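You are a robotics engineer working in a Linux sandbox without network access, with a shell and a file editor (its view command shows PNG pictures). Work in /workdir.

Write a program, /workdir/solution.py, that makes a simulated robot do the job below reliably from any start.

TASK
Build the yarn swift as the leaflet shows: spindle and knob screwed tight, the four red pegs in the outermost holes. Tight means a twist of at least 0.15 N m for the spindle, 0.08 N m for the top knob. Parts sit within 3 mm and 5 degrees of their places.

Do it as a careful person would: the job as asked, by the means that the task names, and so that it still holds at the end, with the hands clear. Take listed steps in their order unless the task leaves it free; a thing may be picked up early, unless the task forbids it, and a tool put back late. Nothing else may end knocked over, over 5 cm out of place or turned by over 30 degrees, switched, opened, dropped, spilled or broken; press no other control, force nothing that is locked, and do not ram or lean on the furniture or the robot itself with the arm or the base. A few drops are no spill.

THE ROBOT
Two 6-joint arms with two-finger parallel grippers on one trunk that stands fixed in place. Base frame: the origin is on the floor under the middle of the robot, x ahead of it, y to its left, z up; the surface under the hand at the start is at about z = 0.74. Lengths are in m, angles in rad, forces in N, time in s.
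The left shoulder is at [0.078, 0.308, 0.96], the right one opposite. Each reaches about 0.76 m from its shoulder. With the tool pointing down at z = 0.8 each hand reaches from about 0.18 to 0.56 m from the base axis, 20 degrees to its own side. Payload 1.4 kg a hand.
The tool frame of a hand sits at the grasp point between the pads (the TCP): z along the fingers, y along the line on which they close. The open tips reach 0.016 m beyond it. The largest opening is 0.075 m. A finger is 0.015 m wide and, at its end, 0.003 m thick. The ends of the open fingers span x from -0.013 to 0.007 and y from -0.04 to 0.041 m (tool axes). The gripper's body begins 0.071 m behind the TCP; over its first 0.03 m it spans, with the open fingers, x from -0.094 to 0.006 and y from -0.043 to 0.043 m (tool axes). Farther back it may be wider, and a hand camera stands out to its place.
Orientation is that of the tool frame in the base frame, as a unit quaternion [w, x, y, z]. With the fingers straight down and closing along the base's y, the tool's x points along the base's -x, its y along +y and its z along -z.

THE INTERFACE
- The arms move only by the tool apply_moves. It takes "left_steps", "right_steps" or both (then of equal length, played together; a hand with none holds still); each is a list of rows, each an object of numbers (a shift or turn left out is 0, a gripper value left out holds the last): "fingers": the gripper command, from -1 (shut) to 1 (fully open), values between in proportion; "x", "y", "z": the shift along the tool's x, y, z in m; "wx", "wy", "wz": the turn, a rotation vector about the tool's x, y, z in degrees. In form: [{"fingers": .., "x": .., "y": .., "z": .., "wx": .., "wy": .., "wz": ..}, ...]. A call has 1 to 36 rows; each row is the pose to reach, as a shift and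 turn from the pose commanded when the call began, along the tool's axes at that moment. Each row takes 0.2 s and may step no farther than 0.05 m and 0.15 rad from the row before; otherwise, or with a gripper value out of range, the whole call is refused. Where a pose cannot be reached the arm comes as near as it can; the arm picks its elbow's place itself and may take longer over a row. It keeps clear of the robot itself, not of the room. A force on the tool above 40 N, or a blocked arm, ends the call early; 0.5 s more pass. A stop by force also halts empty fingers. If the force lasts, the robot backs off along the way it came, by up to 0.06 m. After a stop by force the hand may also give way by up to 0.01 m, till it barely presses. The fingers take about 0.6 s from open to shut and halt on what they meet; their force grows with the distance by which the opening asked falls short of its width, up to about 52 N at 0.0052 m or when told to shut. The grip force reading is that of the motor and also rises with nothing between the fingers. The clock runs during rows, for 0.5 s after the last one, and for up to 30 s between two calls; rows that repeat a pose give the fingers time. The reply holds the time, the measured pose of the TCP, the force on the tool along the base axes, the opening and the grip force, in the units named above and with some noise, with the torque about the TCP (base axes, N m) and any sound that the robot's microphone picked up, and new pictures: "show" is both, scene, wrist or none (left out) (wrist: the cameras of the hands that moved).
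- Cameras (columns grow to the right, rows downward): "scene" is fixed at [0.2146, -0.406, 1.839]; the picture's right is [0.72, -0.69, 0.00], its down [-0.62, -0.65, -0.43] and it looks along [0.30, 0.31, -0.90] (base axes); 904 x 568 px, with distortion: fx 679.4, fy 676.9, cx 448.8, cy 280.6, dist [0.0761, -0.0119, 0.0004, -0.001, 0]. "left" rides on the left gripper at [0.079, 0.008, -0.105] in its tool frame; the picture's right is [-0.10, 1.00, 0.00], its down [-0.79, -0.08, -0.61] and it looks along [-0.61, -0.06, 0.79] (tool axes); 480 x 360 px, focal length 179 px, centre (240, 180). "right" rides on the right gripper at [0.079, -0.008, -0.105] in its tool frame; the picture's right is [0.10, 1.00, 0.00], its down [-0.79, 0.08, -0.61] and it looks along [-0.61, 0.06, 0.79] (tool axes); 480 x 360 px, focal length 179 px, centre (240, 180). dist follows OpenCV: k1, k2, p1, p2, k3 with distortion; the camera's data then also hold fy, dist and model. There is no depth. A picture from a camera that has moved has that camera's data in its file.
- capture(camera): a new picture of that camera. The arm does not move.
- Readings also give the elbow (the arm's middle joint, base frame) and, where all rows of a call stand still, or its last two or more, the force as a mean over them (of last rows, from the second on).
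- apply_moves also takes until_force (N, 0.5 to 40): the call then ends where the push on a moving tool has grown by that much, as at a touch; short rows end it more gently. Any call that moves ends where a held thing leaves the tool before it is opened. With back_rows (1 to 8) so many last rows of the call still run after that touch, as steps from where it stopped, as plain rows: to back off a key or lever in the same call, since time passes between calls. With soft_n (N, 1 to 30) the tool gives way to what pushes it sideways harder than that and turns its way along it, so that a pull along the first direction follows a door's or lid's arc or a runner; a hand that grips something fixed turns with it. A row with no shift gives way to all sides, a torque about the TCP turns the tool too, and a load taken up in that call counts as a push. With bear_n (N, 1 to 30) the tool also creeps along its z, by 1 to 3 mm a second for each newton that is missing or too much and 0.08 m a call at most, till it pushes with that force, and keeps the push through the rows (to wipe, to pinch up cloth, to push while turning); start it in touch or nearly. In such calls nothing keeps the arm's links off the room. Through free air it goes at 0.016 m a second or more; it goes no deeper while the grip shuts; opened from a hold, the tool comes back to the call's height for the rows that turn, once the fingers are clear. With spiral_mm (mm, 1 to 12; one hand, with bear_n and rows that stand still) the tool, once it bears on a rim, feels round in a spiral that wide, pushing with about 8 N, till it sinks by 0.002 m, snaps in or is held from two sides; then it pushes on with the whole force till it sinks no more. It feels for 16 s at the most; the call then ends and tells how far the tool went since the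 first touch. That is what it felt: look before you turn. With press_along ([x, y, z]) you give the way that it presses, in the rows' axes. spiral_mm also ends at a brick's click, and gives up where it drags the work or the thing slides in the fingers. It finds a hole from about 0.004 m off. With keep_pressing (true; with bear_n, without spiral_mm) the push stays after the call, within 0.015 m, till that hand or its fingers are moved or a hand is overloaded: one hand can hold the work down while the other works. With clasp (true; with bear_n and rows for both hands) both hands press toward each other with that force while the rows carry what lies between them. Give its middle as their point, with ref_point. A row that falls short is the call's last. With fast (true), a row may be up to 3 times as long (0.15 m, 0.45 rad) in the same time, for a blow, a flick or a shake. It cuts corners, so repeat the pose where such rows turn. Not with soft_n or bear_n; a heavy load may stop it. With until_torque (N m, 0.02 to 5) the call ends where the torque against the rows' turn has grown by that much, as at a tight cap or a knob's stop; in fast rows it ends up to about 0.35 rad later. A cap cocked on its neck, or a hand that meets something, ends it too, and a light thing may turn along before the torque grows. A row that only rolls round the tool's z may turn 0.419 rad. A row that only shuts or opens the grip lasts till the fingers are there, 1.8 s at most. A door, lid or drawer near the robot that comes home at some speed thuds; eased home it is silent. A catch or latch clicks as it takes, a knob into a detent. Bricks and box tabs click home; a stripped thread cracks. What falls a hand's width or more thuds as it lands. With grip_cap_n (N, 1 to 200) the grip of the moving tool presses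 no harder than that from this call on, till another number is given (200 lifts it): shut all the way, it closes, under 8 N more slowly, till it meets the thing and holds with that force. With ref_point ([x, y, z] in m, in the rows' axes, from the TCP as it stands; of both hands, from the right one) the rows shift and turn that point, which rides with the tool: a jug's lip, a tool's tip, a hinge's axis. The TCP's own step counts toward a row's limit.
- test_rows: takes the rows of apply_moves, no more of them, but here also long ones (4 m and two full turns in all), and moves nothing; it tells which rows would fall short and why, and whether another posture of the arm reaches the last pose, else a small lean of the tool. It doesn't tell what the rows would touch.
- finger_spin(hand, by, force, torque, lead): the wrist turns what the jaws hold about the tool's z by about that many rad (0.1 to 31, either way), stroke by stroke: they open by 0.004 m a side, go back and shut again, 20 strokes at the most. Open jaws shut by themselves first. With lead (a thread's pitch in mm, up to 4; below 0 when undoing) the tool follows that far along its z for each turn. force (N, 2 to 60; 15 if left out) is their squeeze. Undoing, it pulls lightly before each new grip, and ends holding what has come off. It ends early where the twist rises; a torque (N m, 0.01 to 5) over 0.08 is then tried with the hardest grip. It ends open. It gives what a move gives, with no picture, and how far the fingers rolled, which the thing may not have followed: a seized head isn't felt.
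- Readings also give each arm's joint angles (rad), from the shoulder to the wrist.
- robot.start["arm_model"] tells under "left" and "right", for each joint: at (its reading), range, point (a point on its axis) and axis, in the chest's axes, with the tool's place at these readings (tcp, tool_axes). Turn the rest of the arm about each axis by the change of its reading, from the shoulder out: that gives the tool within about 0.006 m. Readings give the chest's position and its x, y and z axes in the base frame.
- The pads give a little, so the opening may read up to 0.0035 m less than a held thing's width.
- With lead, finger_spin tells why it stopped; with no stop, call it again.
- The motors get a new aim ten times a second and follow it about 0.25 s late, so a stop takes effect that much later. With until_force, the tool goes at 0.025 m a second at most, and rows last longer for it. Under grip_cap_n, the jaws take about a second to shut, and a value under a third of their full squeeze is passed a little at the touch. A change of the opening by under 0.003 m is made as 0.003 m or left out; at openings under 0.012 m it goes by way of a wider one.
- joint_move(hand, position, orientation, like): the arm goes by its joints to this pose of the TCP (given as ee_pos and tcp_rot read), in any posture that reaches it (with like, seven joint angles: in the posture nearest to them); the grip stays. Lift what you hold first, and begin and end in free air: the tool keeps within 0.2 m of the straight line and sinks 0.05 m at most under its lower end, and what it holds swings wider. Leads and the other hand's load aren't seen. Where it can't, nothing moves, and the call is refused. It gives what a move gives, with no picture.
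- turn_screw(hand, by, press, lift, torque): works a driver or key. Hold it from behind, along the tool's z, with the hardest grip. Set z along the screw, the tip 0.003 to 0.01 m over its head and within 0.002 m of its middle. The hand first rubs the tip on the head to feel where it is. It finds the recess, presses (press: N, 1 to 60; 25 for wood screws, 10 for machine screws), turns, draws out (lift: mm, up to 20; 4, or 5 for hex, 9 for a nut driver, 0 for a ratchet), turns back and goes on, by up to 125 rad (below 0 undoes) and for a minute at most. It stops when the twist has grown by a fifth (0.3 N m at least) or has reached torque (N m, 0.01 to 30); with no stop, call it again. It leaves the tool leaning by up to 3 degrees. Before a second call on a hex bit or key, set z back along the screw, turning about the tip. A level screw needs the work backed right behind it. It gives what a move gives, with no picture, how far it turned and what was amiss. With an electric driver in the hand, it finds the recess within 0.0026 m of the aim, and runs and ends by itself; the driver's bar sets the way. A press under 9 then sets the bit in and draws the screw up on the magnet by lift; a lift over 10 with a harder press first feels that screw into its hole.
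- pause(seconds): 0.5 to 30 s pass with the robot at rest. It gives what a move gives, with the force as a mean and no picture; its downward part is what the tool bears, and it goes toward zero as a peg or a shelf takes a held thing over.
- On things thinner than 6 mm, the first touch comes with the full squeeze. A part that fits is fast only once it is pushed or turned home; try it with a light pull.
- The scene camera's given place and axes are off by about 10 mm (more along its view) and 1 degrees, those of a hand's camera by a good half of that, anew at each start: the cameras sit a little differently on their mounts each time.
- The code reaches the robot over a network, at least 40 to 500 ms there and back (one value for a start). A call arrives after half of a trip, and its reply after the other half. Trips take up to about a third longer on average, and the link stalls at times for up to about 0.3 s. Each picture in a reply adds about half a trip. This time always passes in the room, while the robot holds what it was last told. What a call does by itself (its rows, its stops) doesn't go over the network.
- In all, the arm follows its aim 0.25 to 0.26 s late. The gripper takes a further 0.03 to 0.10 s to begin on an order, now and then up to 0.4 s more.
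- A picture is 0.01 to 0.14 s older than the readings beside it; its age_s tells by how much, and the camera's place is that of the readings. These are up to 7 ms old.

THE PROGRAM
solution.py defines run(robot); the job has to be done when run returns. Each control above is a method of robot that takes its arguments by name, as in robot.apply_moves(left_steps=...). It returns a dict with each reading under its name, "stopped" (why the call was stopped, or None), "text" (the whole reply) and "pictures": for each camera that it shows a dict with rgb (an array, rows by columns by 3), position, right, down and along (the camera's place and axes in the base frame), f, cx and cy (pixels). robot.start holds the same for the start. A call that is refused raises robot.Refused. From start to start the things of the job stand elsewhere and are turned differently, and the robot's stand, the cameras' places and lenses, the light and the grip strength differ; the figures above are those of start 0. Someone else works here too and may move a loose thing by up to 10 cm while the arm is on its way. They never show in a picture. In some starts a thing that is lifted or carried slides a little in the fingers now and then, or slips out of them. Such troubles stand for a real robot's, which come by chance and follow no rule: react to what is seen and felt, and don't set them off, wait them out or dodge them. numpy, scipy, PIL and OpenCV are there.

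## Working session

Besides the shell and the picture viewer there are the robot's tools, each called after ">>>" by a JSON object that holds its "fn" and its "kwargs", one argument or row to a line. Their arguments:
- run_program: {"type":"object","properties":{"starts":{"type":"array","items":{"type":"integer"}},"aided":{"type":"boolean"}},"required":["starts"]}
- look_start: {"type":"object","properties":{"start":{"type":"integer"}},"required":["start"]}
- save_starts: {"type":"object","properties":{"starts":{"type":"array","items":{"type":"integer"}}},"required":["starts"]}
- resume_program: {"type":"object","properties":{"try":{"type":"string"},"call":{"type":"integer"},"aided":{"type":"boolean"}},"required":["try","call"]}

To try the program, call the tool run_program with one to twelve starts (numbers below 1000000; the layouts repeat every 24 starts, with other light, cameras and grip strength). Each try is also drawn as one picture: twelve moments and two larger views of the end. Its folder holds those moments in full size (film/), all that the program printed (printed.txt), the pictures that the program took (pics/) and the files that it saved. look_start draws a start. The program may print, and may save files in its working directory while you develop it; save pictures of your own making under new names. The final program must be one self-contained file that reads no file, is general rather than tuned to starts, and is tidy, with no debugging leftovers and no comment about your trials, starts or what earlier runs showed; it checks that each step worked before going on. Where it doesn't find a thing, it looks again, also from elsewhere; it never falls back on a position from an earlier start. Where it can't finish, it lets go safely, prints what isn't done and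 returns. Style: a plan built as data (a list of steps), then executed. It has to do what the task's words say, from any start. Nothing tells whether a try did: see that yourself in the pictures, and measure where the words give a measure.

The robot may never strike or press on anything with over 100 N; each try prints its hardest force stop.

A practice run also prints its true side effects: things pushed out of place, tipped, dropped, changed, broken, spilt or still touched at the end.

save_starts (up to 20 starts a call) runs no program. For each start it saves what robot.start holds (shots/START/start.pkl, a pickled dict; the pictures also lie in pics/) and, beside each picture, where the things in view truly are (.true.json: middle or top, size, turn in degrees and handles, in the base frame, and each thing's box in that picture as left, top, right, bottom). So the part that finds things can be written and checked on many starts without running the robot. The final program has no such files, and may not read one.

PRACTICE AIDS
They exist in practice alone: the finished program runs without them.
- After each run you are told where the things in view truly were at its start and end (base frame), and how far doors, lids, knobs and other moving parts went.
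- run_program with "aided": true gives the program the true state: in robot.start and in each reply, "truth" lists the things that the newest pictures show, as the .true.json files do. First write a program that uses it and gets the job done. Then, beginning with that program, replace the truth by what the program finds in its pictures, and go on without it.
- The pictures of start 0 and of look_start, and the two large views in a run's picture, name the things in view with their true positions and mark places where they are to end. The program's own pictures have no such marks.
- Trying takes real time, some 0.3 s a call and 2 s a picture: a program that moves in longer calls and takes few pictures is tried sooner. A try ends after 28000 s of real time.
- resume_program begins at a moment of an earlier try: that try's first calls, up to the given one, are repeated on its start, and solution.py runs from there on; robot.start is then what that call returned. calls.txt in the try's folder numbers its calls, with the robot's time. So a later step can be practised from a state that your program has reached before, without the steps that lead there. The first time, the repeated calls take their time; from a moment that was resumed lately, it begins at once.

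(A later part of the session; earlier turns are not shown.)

View /workdir/tmp/leaf.png

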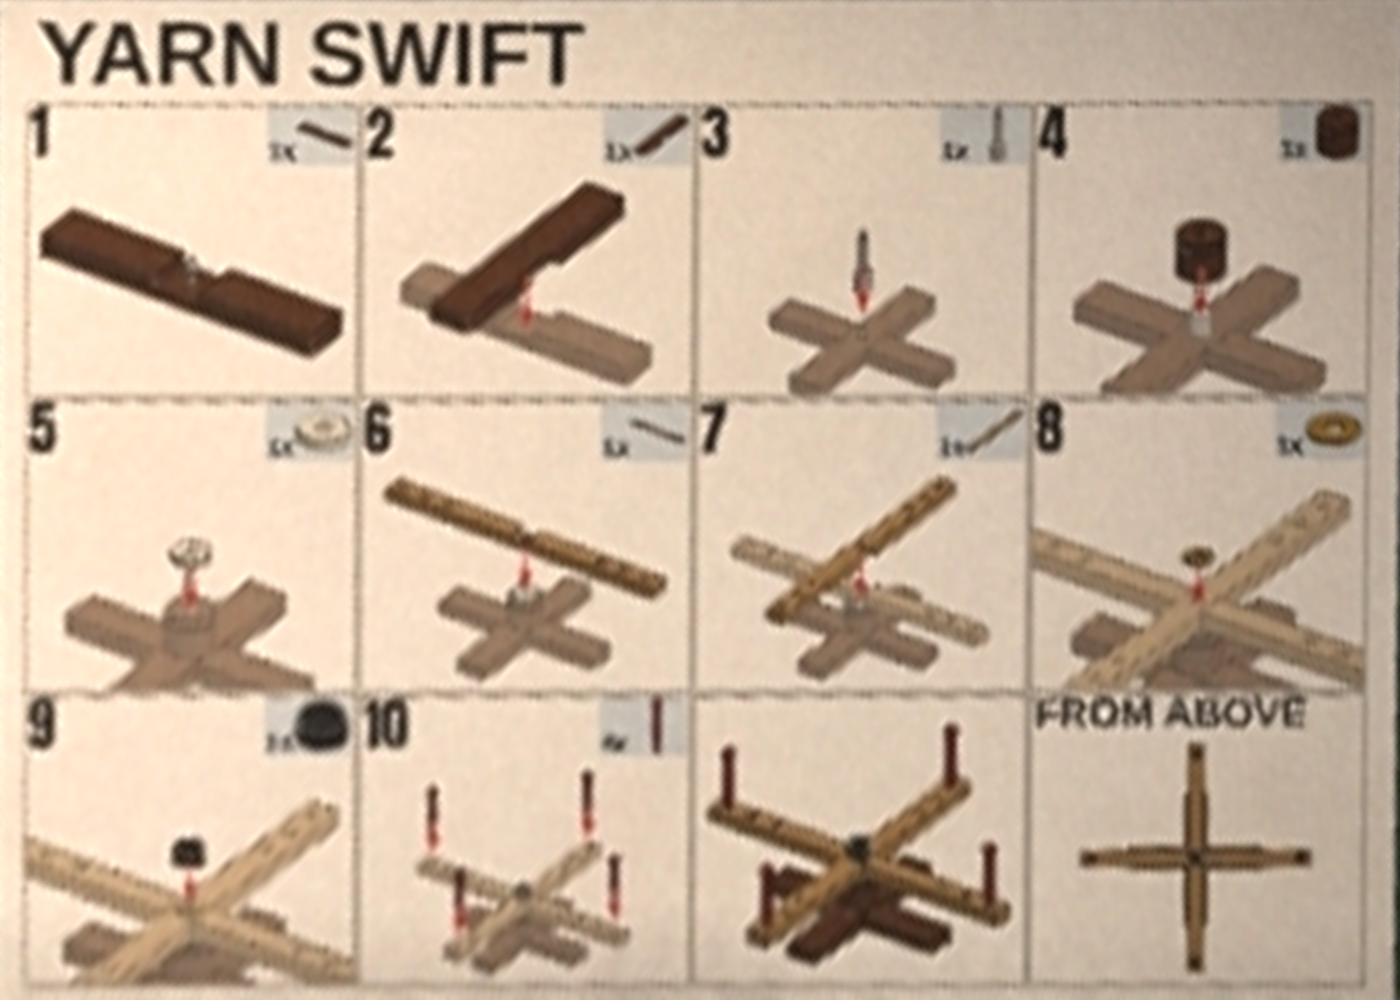

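View /workdir/tmp/all0.png

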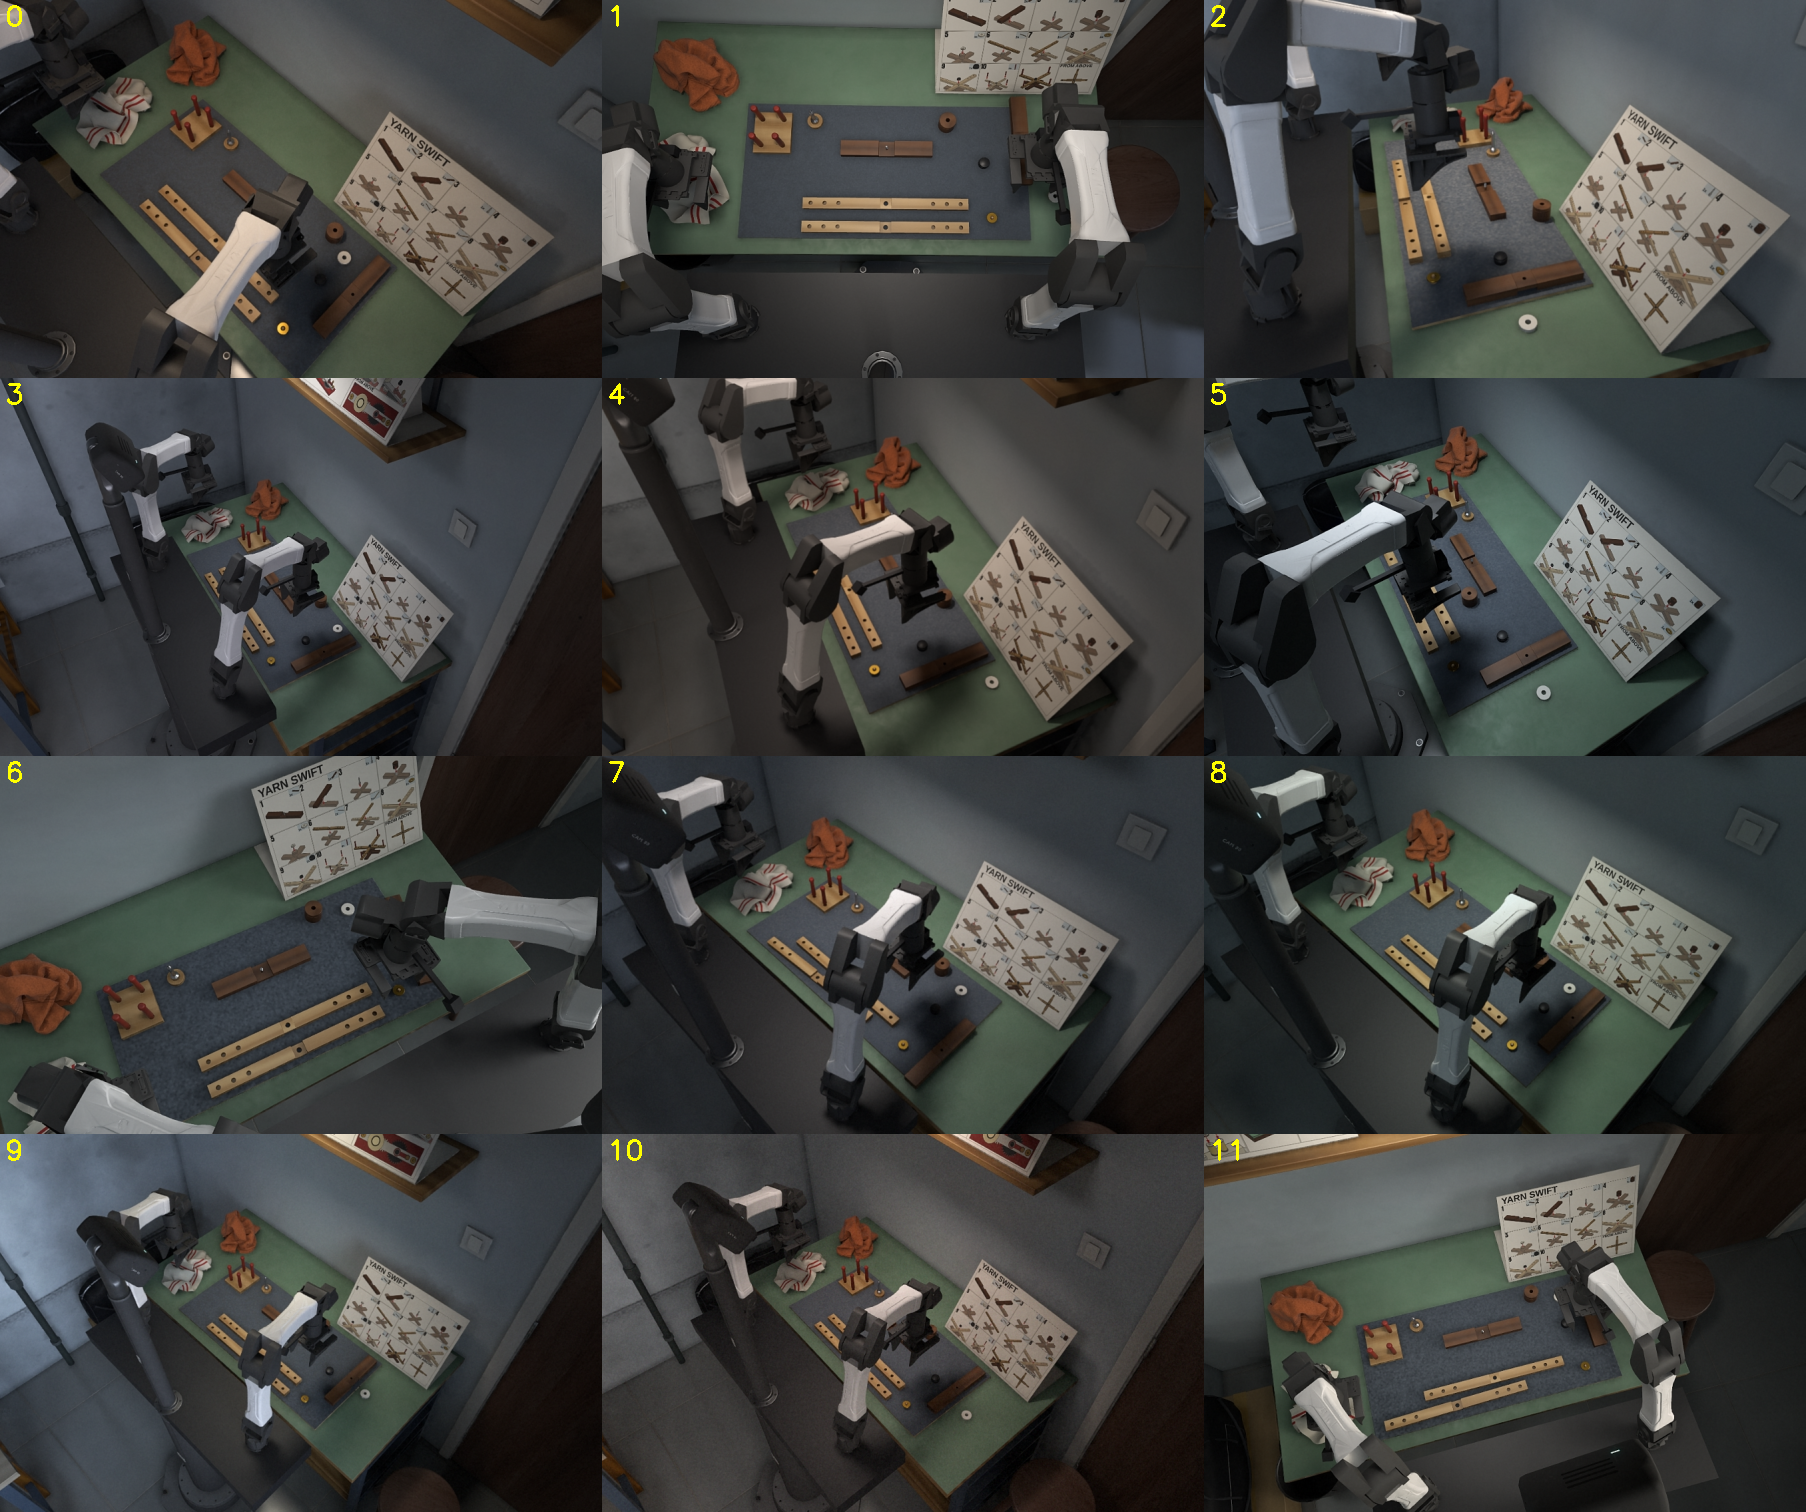

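View /workdir/tmp/all1.png

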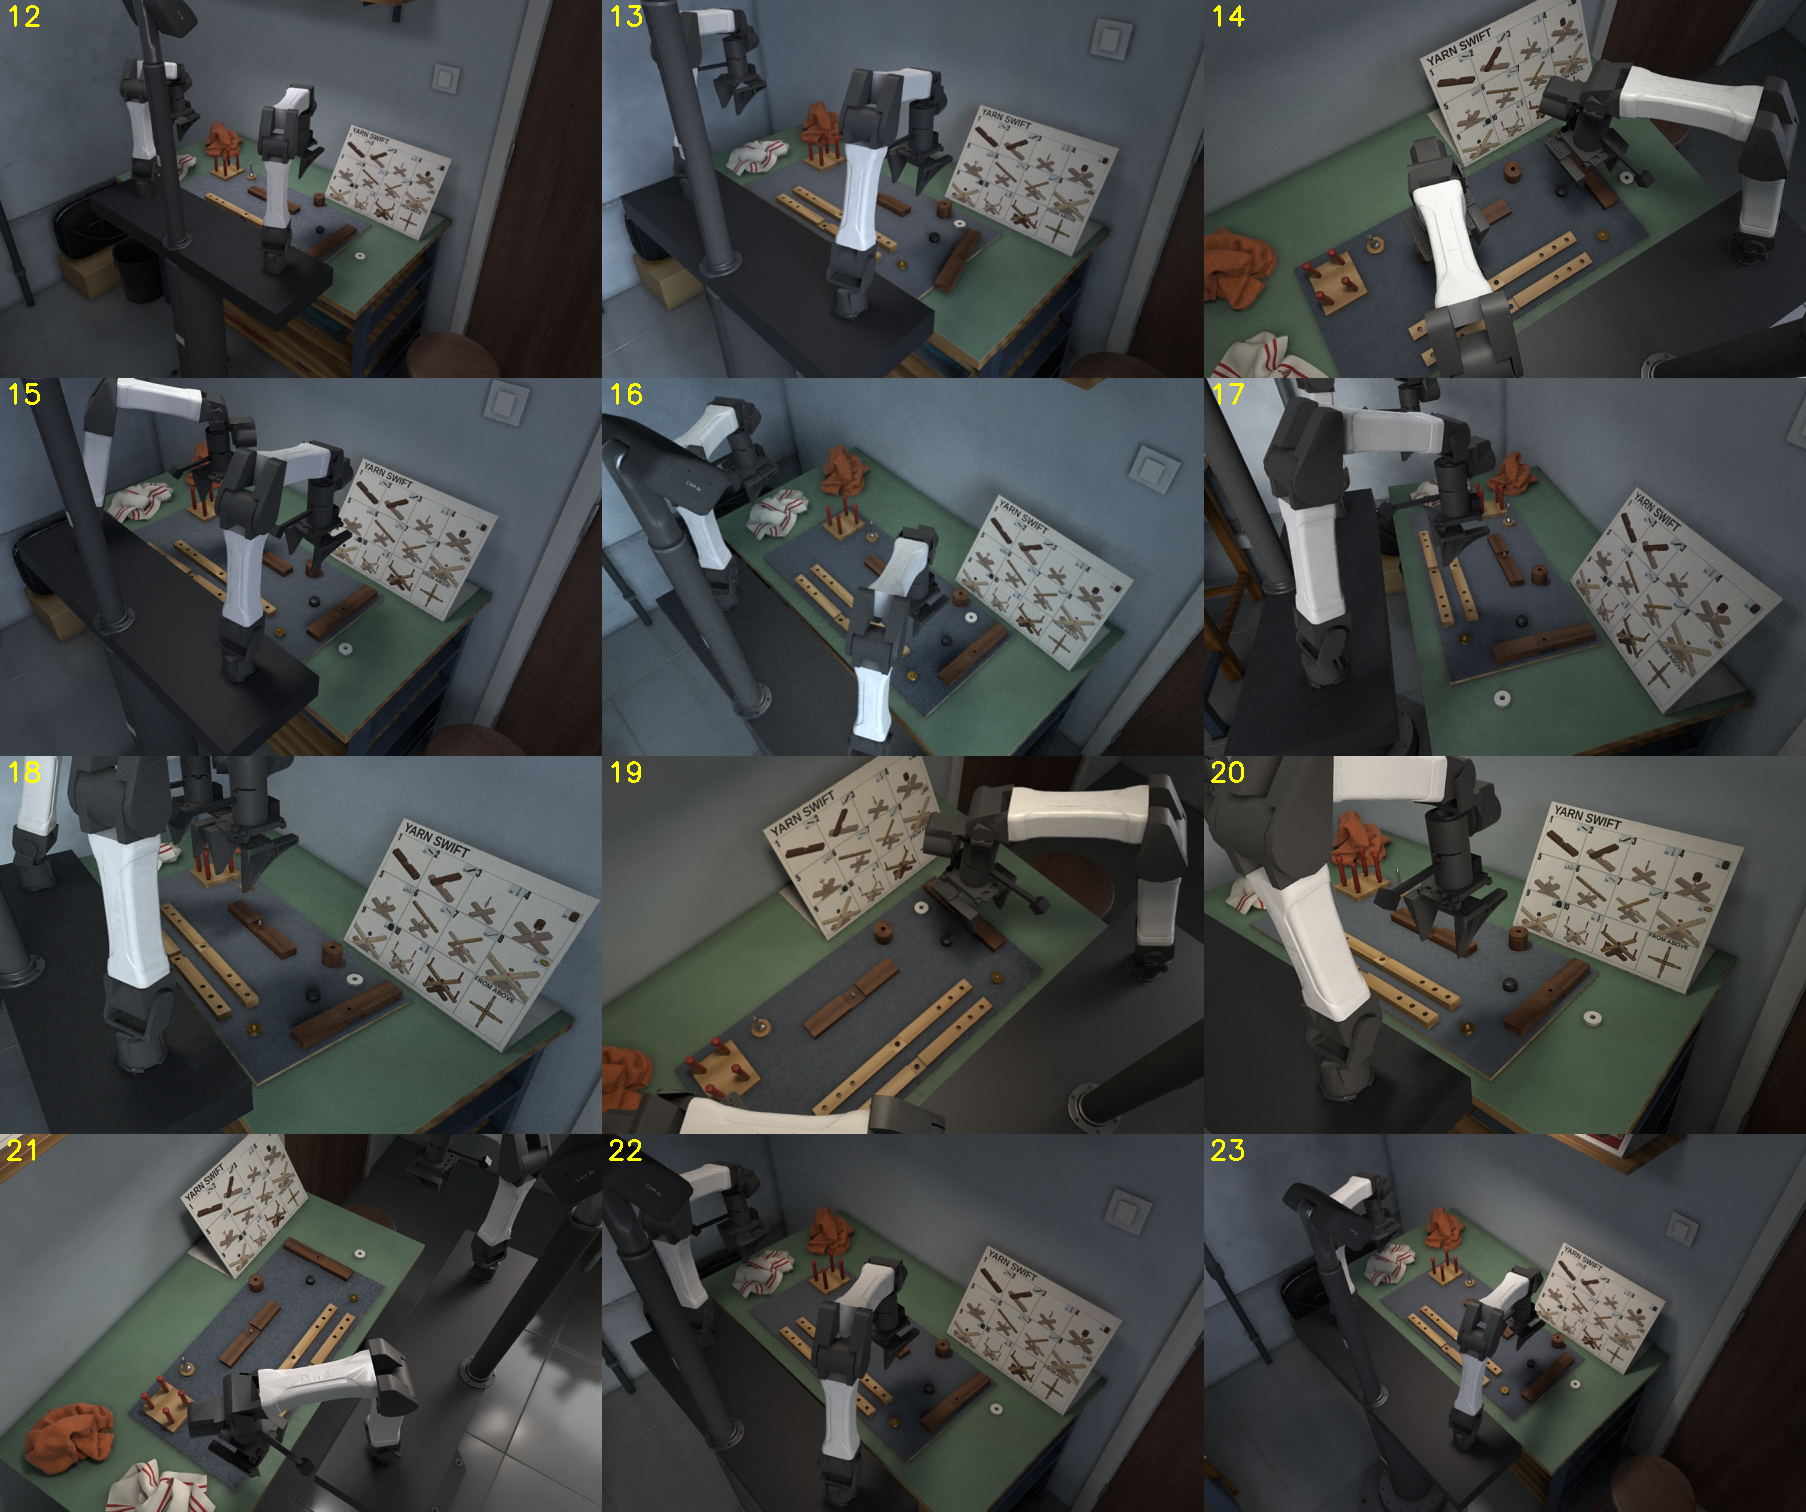

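>>> {"fn": "look_start", "kwargs": {
  "start": 19
}}

```text
time: 0.0
left_ee_pos: [0.2343, 0.4916, 1.0072]
left_tcp_rot: [0.001, -0.002, 1.0, 0.003]
left_force: [0.4, -0.1, -0.1]
left_wrist_torque: [-0.01, 0.0, -0.01]
left_gripper_width: 0.075
left_gripper_force: 0.1
left_joint angles: [-0.717, 0.068, 0.0, 1.646, 1.421, 1.576, -0.716]
left_elbow: [0.0889, 0.325, 1.2233]
right_ee_pos: [0.3192, -0.0944, 0.9693]
right_tcp_rot: [-0.001, -0.002, 1.0, 0.004]
right_force: [-0.5, 0.3, 1.3]
right_wrist_torque: [-0.01, 0.03, 0.0]
right_gripper_width: 0.075
right_gripper_force: 0.0
right_joint angles: [0.593, 0.36, 0.0, 1.442, 1.335, 1.562, 0.59]
right_elbow: [0.1539, -0.237, 1.2068]
chest position: [0.0001, 0.0, 0.9601]
chest axes: [[1.0, 0.0, 0.0], [0.0, 1.0, 0.0], [0.0, 0.0, 1.0]]
pictures: runs/003_start19/pics/000_scene.png, runs/003_start19/pics/000_right.png, runs/003_start19/pics/000_left.png
```

```bash
cd /workdir; cat > tmp/a.py <<'E'
import cv2, numpy as np, json
ims=[]
for i in [1,6,14,19]:
    ims.append(np.hstack([cv2.imread(f'shots/{i}/pics/000_{c}.png') for c in ['left','right']]))
cv2.imwrite('tmp/w.png',np.vstack([np.hstack(ims[:2]),np.hstack(ims[2:])]))
import pickle
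for i in range(24):
    s=pickle.load(open(f'shots/{i}/start.pkl','rb'))
    print(i,s['left_ee_pos'],s['right_ee_pos'],s['chest position'],[round(s['pictures'][c]['f'],1) for c in ['left','right','scene']],[ (s['pictures'][c]['cx'],s['pictures'][c]['cy'],s['pictures'][c].get('dist')) for c in ['left']],np.round(s['pictures']['scene']['position'],2))
E
python3 tmp/a.py; python3 -c "
import cv2,scipy,numpy;print(cv2.__version__,scipy.__version__,numpy.__version__)"; python3 -c "import matplotlib" ; python3 -c "import mujoco"; which gcc g++
```

```text
0 [0.2874, 0.4239, 0.9658] [0.3425, -0.1945, 0.9691] [0.0, -0.0001, 0.9601] [179.4, 179.4, 679.4] [(240.0, 180.0, None)] [ 0.21 -0.41  1.84]
1 [0.2964, 0.4071, 0.9672] [0.3384, -0.3147, 0.9689] [0.0, -0.0001, 0.9601] [179.4, 179.4, 673.6] [(240.0, 180.0, None)] [ 0.15 -0.02  1.89]
2 [0.2843, 0.4362, 0.9674] [0.2974, -0.1509, 0.9688] [-0.0001, -0.0002, 0.96] [179.4, 179.4, 635.7] [(240.0, 180.0, None)] [ 0.27 -0.85  1.4 ]
3 [0.2751, 0.4441, 1.0044] [0.3434, -0.1927, 0.9692] [-0.0, 0.0, 0.96] [179.4, 179.4, 754.9] [(240.0, 180.0, None)] [-0.16 -1.1   2.19]
4 [0.2806, 0.4362, 0.9684] [0.3423, -0.195, 0.969] [0.0, -0.0001, 0.9602] [179.4, 179.4, 754.9] [(240.0, 180.0, None)] [ 0.07 -0.85  1.92]
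5 [0.2758, 0.439, 0.9932] [0.3103, -0.1333, 0.9722] [0.0001, -0.0002, 0.9601] [179.4, 179.4, 561.5] [(240.0, 180.0, None)] [ 0.26 -0.59  1.64]
6 [0.2362, 0.4935, 0.9675] [0.2691, -0.0497, 0.9687] [-0.0001, 0.0, 0.9599] [179.4, 179.4, 737.9] [(240.0, 180.0, None)] [0.09 0.28 1.84]
7 [0.2858, 0.4294, 0.9665] [0.3417, -0.1962, 0.9689] [0.0001, 0.0001, 0.9601] [179.4, 179.4, 754.9] [(240.0, 180.0, None)] [-0.18 -0.7   1.96]
8 [0.2869, 0.423, 0.9677] [0.3229, -0.2266, 0.9679] [0.0001, -0.0002, 0.9599] [179.4, 179.4, 754.9] [(240.0, 180.0, None)] [-0.17 -0.68  1.98]
9 [0.2917, 0.4103, 0.9709] [0.3044, -0.2509, 1.017] [-0.0, 0.0001, 0.9599] [179.4, 179.4, 754.9] [(240.0, 180.0, None)] [-0.31 -0.84  2.32]
10 [0.2941, 0.4097, 0.9677] [0.3296, -0.2185, 0.9693] [0.0001, 0.0001, 0.9599] [179.4, 179.4, 754.9] [(240.0, 180.0, None)] [-0.3  -0.93  2.23]
11 [0.2742, 0.4479, 0.9673] [0.3696, -0.2047, 0.9679] [-0.0002, 0.0, 0.9602] [179.4, 179.4, 754.9] [(240.0, 180.0, None)] [0.01 0.13 2.21]
12 [0.2863, 0.4302, 0.9664] [0.2849, -0.1718, 1.0307] [-0.0, 0.0002, 0.9599] [179.4, 179.4, 754.9] [(240.0, 180.0, None)] [-0.76 -1.05  1.78]
13 [0.272, 0.449, 1.0045] [0.3479, -0.1871, 0.9692] [0.0001, -0.0002, 0.96] [179.4, 179.4, 754.9] [(240.0, 180.0, None)] [-0.41 -0.87  1.59]
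14 [0.3305, 0.2146, 0.9691] [0.321, -0.0897, 0.9694] [-0.0, -0.0002, 0.9599] [179.4, 179.4, 723.4] [(240.0, 180.0, None)] [0.06 0.29 1.82]
15 [0.3177, 0.1051, 0.9691] [0.3179, -0.2325, 0.9692] [0.0, -0.0002, 0.9598] [179.4, 179.4, 754.9] [(240.0, 180.0, None)] [-0.35 -0.85  1.69]
16 [0.2559, 0.4667, 1.0184] [0.3055, -0.1329, 0.969] [0.0001, -0.0001, 0.96] [179.4, 179.4, 754.9] [(240.0, 180.0, None)] [-0.14 -0.63  1.95]
17 [0.2806, 0.4381, 0.9668] [0.3015, -0.1402, 0.9689] [-0.0001, 0.0, 0.9601] [179.4, 179.4, 593.7] [(240.0, 180.0, None)] [ 0.24 -0.82  1.44]
18 [0.3203, 0.09, 0.9699] [0.2866, -0.1709, 1.0286] [0.0001, -0.0002, 0.9599] [179.4, 179.4, 754.9] [(240.0, 180.0, None)] [-0.04 -0.82  1.42]
19 [0.2343, 0.4916, 1.0072] [0.3192, -0.0944, 0.9693] [0.0001, 0.0, 0.9601] [179.4, 179.4, 754.9] [(240.0, 180.0, None)] [0.06 0.37 1.8 ]
20 [0.3019, 0.394, 0.9673] [0.2707, -0.2858, 0.9682] [-0.0, -0.0, 0.9599] [179.4, 179.4, 754.9] [(240.0, 180.0, None)] [-0.17 -0.74  1.43]
21 [0.2443, 0.4835, 1.0054] [0.2776, -0.4395, 0.9651] [-0.0001, 0.0, 0.96] [179.4, 179.4, 748.4] [(240.0, 180.0, None)] [0.03 0.71 1.99]
22 [0.2801, 0.4396, 0.9678] [0.3037, -0.1367, 0.9694] [-0.0001, 0.0, 0.96] [179.4, 179.4, 754.9] [(240.0, 180.0, None)] [-0.19 -0.74  1.9 ]
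23 [0.2825, 0.4354, 0.9985] [0.3468, -0.1896, 0.9692] [0.0001, 0.0, 0.9599] [179.4, 179.4, 754.9] [(240.0, 180.0, None)] [-0.36 -0.85  2.22]
4.12.0 1.16.1 2.3.5Traceback (most recent call last):
  File "<string>", line 1, in <module>
    import matplotlib
ModuleNotFoundError: No module named 'matplotlib'
which: no gcc in (/usr/local/sbin:/usr/local/bin:/usr/sbin:/usr/bin:/sbin:/bin)
which: no g++ in (/usr/local/sbin:/usr/local/bin:/usr/sbin:/usr/bin:/sbin:/bin)
```

View /workdir/tmp/w.png

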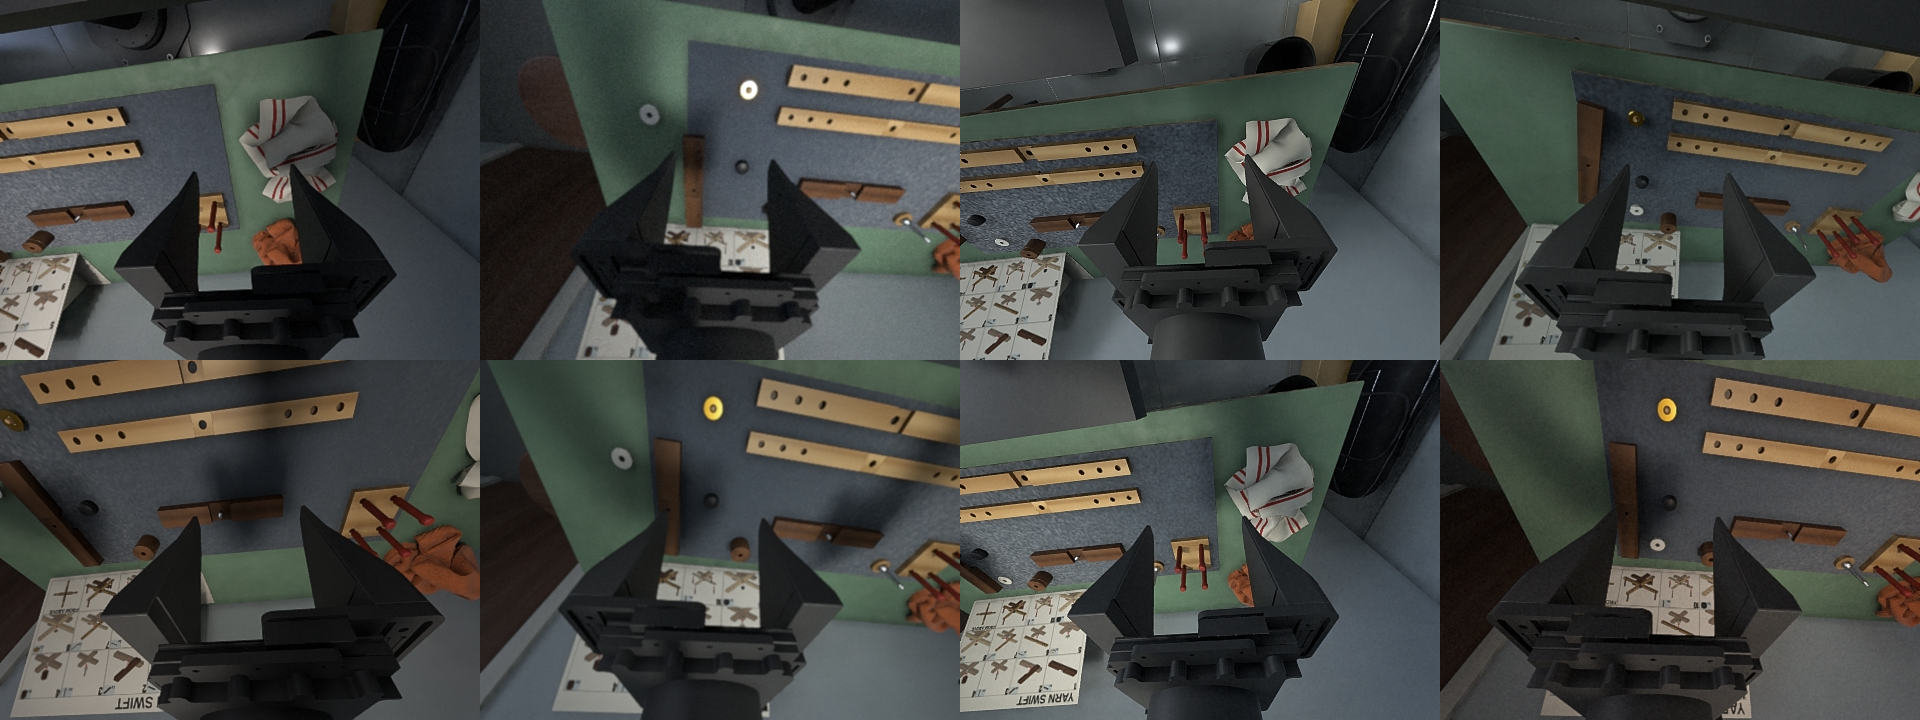

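View /workdir/runs/003_start19/pics/000_scene.png

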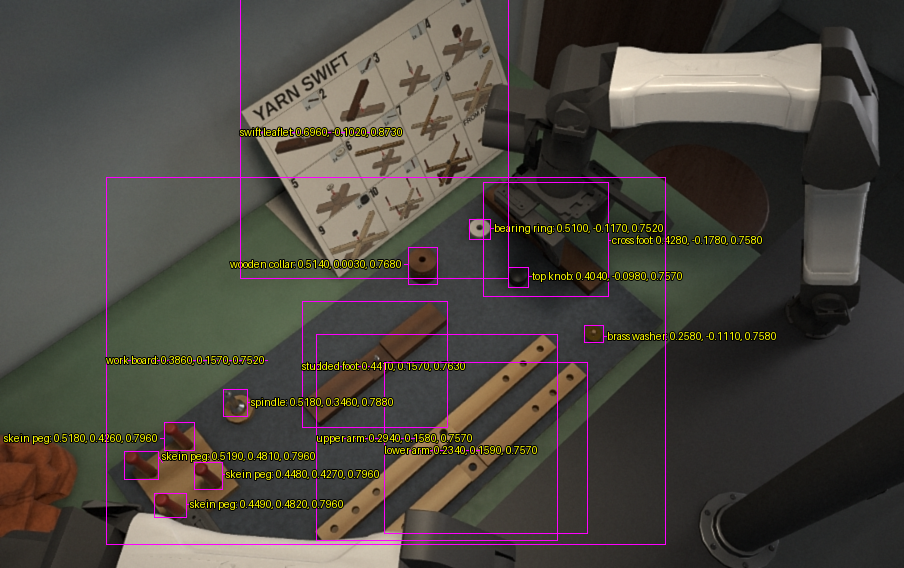

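```bash
cd /workdir
cat > solution.py <<'E'
import numpy as np, pickle, os, time
from scipy.spatial.transform import Rotation as Rot
np.set_printoptions(precision=4,suppress=True,linewidth=200)
LOG=[]
def pose(r,h):
    q=r[h+'_tcp_rot']; return np.array(r[h+'_ee_pos']),Rot.from_quat(list(q[1:])+[q[0]]).as_matrix()
DOWN=np.diag([-1.,1,-1])
def ori(yaw=0,pitch=0,roll=0):
    return Rot.from_euler('ZYX',[yaw,pitch,roll],degrees=True).as_matrix()@DOWN
class Arm:
    def __init__(s,robot,h):
        s.robot=robot;s.h=h;s.p,s.R=pose(robot.start,h);s.R=DOWN.copy()
    def go(s,p,R=None,fingers=None,show='none',step=0.03,hold=0,**kw):
        R=s.R if R is None else R
        p=np.array(p,float)
        d=s.R.T@(p-s.p); w=Rot.from_matrix(s.R.T@R).as_rotvec()
        n=max(1,int(np.ceil(max(np.linalg.norm(d)/step,np.linalg.norm(w)/0.13))))
        rows=[]
        for i in list(range(1,n+1))+[n]*hold:
            a=d*i/n;b=np.degrees(w*i/n)
            row=dict(x=a[0],y=a[1],z=a[2],wx=b[0],wy=b[1],wz=b[2])
            row={k:float(v) for k,v in row.items()}
            if fingers is not None: row['fingers']=fingers
            rows.append(row)
        t=time.time()
        r=s.robot.apply_moves(**{s.h+'_steps':rows},show=show,**kw)
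        s.p,s.R=p,R
        pm,Rm=pose(r,s.h)
        print(len(LOG),s.h,r['time'],'cmd',p,'err mm',(pm-p)*1e3,'deg',np.degrees(Rot.from_matrix(Rm@R.T).as_rotvec()),r[s.h+'_force'],r['stopped'],'%.1fs'%(time.time()-t))
        LOG.append(dict(r,cmd=(s.h,p,R)))
        return r
def run(robot):
    print(os.getcwd(),[a for a in dir(robot) if a[0]!='_'])
    L,Rr=Arm(robot,'left'),Arm(robot,'right')
    T={t['name']:np.array(t['centre']) for t in robot.start['truth']}
    print(T)
    r=Rr.go(Rr.p,hold=2);print(r['text'])
    for name in ['brass washer','top knob','cross foot','wooden collar','studded foot','lower arm','upper arm']:
        c=T[name]
        Rr.go([c[0],c[1],0.86],ori(),show='none')
        Rr.go([c[0]+0.01,c[1],c[2]+0.05],ori(),show='wrist',hold=1)
        Rr.go([c[0],c[1],0.86],ori(),show='none')
    Rr.go([0.40,-0.2,0.9],ori())
    r=Rr.go([0.53,-0.33,0.93],ori(0,-45),show='both',hold=1)
    Rr.go([0.40,-0.2,0.9],ori())
    p=Rr.p.copy()
    for ax in range(3):
        for d in [1,2,3,4,5,6,5,4,3,2,1,0,-1,-2,0]:
            e=np.zeros(3);e[ax]=d*1e-3
            Rr.go(p+e)
    L.go([0.35,0.2,0.95],ori())
    c=T['spindle']
    L.go([c[0]-0.06,c[1],0.85],ori(0,-20),show='both',hold=1)
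    L.go([c[0]-0.08,c[1],0.80],ori(0,-30),show='wrist',hold=1)
    L.go([c[0]-0.06,c[1],0.90],ori(0,0),show='wrist',hold=1)
    L.go([c[0]-0.06,c[1]+0.1,0.90],ori(0,0),show='wrist',hold=1)
    for f in [0.5,0,-0.5,-1]:
        L.go(L.p,fingers=f,show='wrist',hold=3)
    print(LOG[-1]['text'],LOG[-1].keys())
    pickle.dump(LOG,open('log.pkl','wb'))
E
```

```text
(no output)
```

>>> {"fn": "run_program", "kwargs": {
  "starts": [0],
  "aided": true
}}

```text
start 0: the program ran to its end; ended at 92 s after 79 calls; force stops 0; side effects: none; picture: runs/004_start0/film.png
truly, at the start (base frame, m): studded foot middle [0.495, -0.001, 0.763], turned -89.0 degrees; cross foot middle [0.493, -0.336, 0.758], turned 1.0 degrees; wooden collar middle [0.575, -0.199, 0.768], turned -89.0 degrees; bearing ring middle [0.549, -0.259, 0.752], turned 30.0 degrees; lower arm middle [0.288, -0.006, 0.757], turned -89.0 degrees; upper arm middle [0.348, -0.005, 0.757], turned -89.0 degrees; brass washer middle [0.322, -0.276, 0.758], turned -89.0 degrees; skein peg middle [0.562, 0.326, 0.796], turned -89.0 degrees; skein peg middle [0.492, 0.324, 0.796], turned -89.0 degrees; skein peg middle [0.563, 0.271, 0.796], turned -89.0 degrees; skein peg middle [0.493, 0.269, 0.796], turned -89.0 degrees; spindle middle [0.565, 0.191, 0.788], turned -89.0 degrees; top knob middle [0.466, -0.257, 0.757], turned -89.0 degrees; tea towel middle [0.402, 0.501, 0.76], its own corners [[0.445, 0.488, 0.741], [0.481, 0.608, 0.742], [0.404, 0.588, 0.742], [0.287, 0.444, 0.741]], 24% lying open; work board middle [0.44, -0.003, 0.752], turned -89.0 degrees; swift leaflet middle [0.745, -0.34, 0.873], turned -90.0 degrees
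truly, at the end (base frame, m): studded foot middle [0.495, -0.001, 0.763], turned -89.0 degrees; cross foot middle [0.493, -0.336, 0.758], turned 1.0 degrees; wooden collar middle [0.575, -0.199, 0.768], turned -89.0 degrees; bearing ring middle [0.549, -0.259, 0.752], turned 30.0 degrees; lower arm middle [0.288, -0.006, 0.757], turned -89.0 degrees; upper arm middle [0.348, -0.005, 0.757], turned -89.0 degrees; brass washer middle [0.322, -0.276, 0.758], turned -89.0 degrees; skein peg middle [0.562, 0.326, 0.796], turned -89.0 degrees; skein peg middle [0.492, 0.324, 0.796], turned -89.0 degrees; skein peg middle [0.563, 0.271, 0.796], turned -89.0 degrees; skein peg middle [0.493, 0.269, 0.796], turned -89.0 degrees; spindle middle [0.565, 0.191, 0.788], turned -89.0 degrees; top knob middle [0.466, -0.257, 0.757], turned -89.0 degrees; tea towel middle [0.402, 0.501, 0.76], its own corners [[0.445, 0.488, 0.741], [0.481, 0.608, 0.742], [0.404, 0.588, 0.742], [0.287, 0.444, 0.741]], 24% lying open; orange t-shirt middle [0.696, 0.508, 0.773], its own corners (two of the hem, then the upper outer ends) [[0.739, 0.493, 0.741], [0.685, 0.488, 0.741], [0.597, 0.489, 0.741], [0.741, 0.56, 0.741]], the middle of its top edge [0.666, 0.51, 0.797], 19% lying open; work board middle [0.44, -0.003, 0.752], turned -89.0 degrees
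5.6 cmd [ 0.4 -0.2  0.9] err mm [-44.3 -68.2  -1.5] deg [0.4584 0.1146 0.1146] [-0.1, 0.5, -1.0] None 0.3s
70 left 77.9 cmd [0.35 0.2  0.95] err mm [ 0.2 -0.7 -2.4] deg [-0.1146  0.      0.    ] [-6.6, 2.1, -2.3] None 0.8s
71 left 80.2 cmd [0.505 0.191 0.85 ] err mm [-3.4 -1.2 -1.4] deg [-0.1128  0.5481 -0.0199] [-4.3, 1.2, 1.1] None 2.0s
72 left 81.6 cmd [0.485 0.191 0.8  ] err mm [-1.5  2.3 -8.1] deg [0.4725 1.0379 0.0079] [3.0, -0.6, 1.0] None 0.7s
73 left 83.5 cmd [0.505 0.191 0.9  ] err mm [12.9 -2.3 -4.6] deg [-0.2293 -3.7839  0.    ] [-12.3, 2.2, -3.8] None 1.0s
74 left 85.3 cmd [0.505 0.291 0.9  ] err mm [-1.4  2.7 -8.5] deg [0.9167 1.2604 0.2292] [6.7, 0.0, -0.3] None 1.0s
75 left 87.0 cmd [0.505 0.291 0.9  ] err mm [-1.6  2.5 -8.4] deg [0.9167 1.375  0.2292] [3.3, 0.1, -1.0] None 1.1s
76 left 88.8 cmd [0.505 0.291 0.9  ] err mm [-1.4  2.5 -8.3] deg [0.9167 1.2604 0.2292] [4.9, -1.0, 0.3] None 0.8s
77 left 90.5 cmd [0.505 0.291 0.9  ] err mm [-1.4  2.5 -8.3] deg [0.9167 1.2604 0.2292] [4.2, -0.6, 0.7] None 0.8s
78 left 92.3 cmd [0.505 0.291 0.9  ] err mm [-1.6  2.5 -8.1] deg [0.9167 1.1459 0.2292] [1.2, -0.6, 0.1] None 1.1s
time: 92.3
left_ee_pos: [0.5034, 0.2935, 0.8919]
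left_tcp_rot: [-0.01, -0.002, 1.0, 0.008]
left_force: [1.2, -0.6, 0.1]
left_mean force: [3.22, 0.07, -0.51]
left_wrist_torque: [-0.02, 0.02, -0.01]
left_gripper_width: 0.0
left_gripper_force: 40.0
left_joint angles: [0.017, 1.0, 0.0, 0.698, 1.466, 1.585, 0.021]
left_elbow: [0.302, 0.2958, 1.1031]
right_ee_pos: [0.3557, -0.2683, 0.8987]
right_tcp_rot: [-0.001, -0.001, 1.0, 0.004]
right_force: [0.9, 0.0, 0.8]
right_mean force: [0.41, 0.11, -0.43]
right_wrist_torque: [0.0, -0.02, 0.01]
right_gripper_width: 0.075
right_gripper_force: 0.1
right_joint angles: [0.089, 0.307, 0.0, 1.796, 1.038, 1.562, 0.087]
right_elbow: [0.1592, -0.2912, 1.2121]
left joints allow a turn about the tool's z of: [2.094, -2.094]
chest position: [0.0, -0.0001, 0.9601]
chest axes: [[1.0, 0.0, 0.0], [0.0, 1.0, 0.0], [0.0, 0.0, 1.0]] dict_keys(['stopped', 'text', 'time', 'left_ee_pos', 'left_tcp_rot', 'left_force', 'left_mean force', 'left_wrist_torque', 'left_gripper_width', 'left_gripper_force', 'left_joint angles', 'left_elbow', 'right_ee_pos', 'right_tcp_rot', 'right_force', 'right_mean force', 'right_wrist_torque', 'right_gripper_width', 'right_gripper_force', 'right_joint angles', 'right_elbow', "left joints allow a turn about the tool's z of", 'chest position', 'chest axes', 'truth', 'pictures', 'cmd'])
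```

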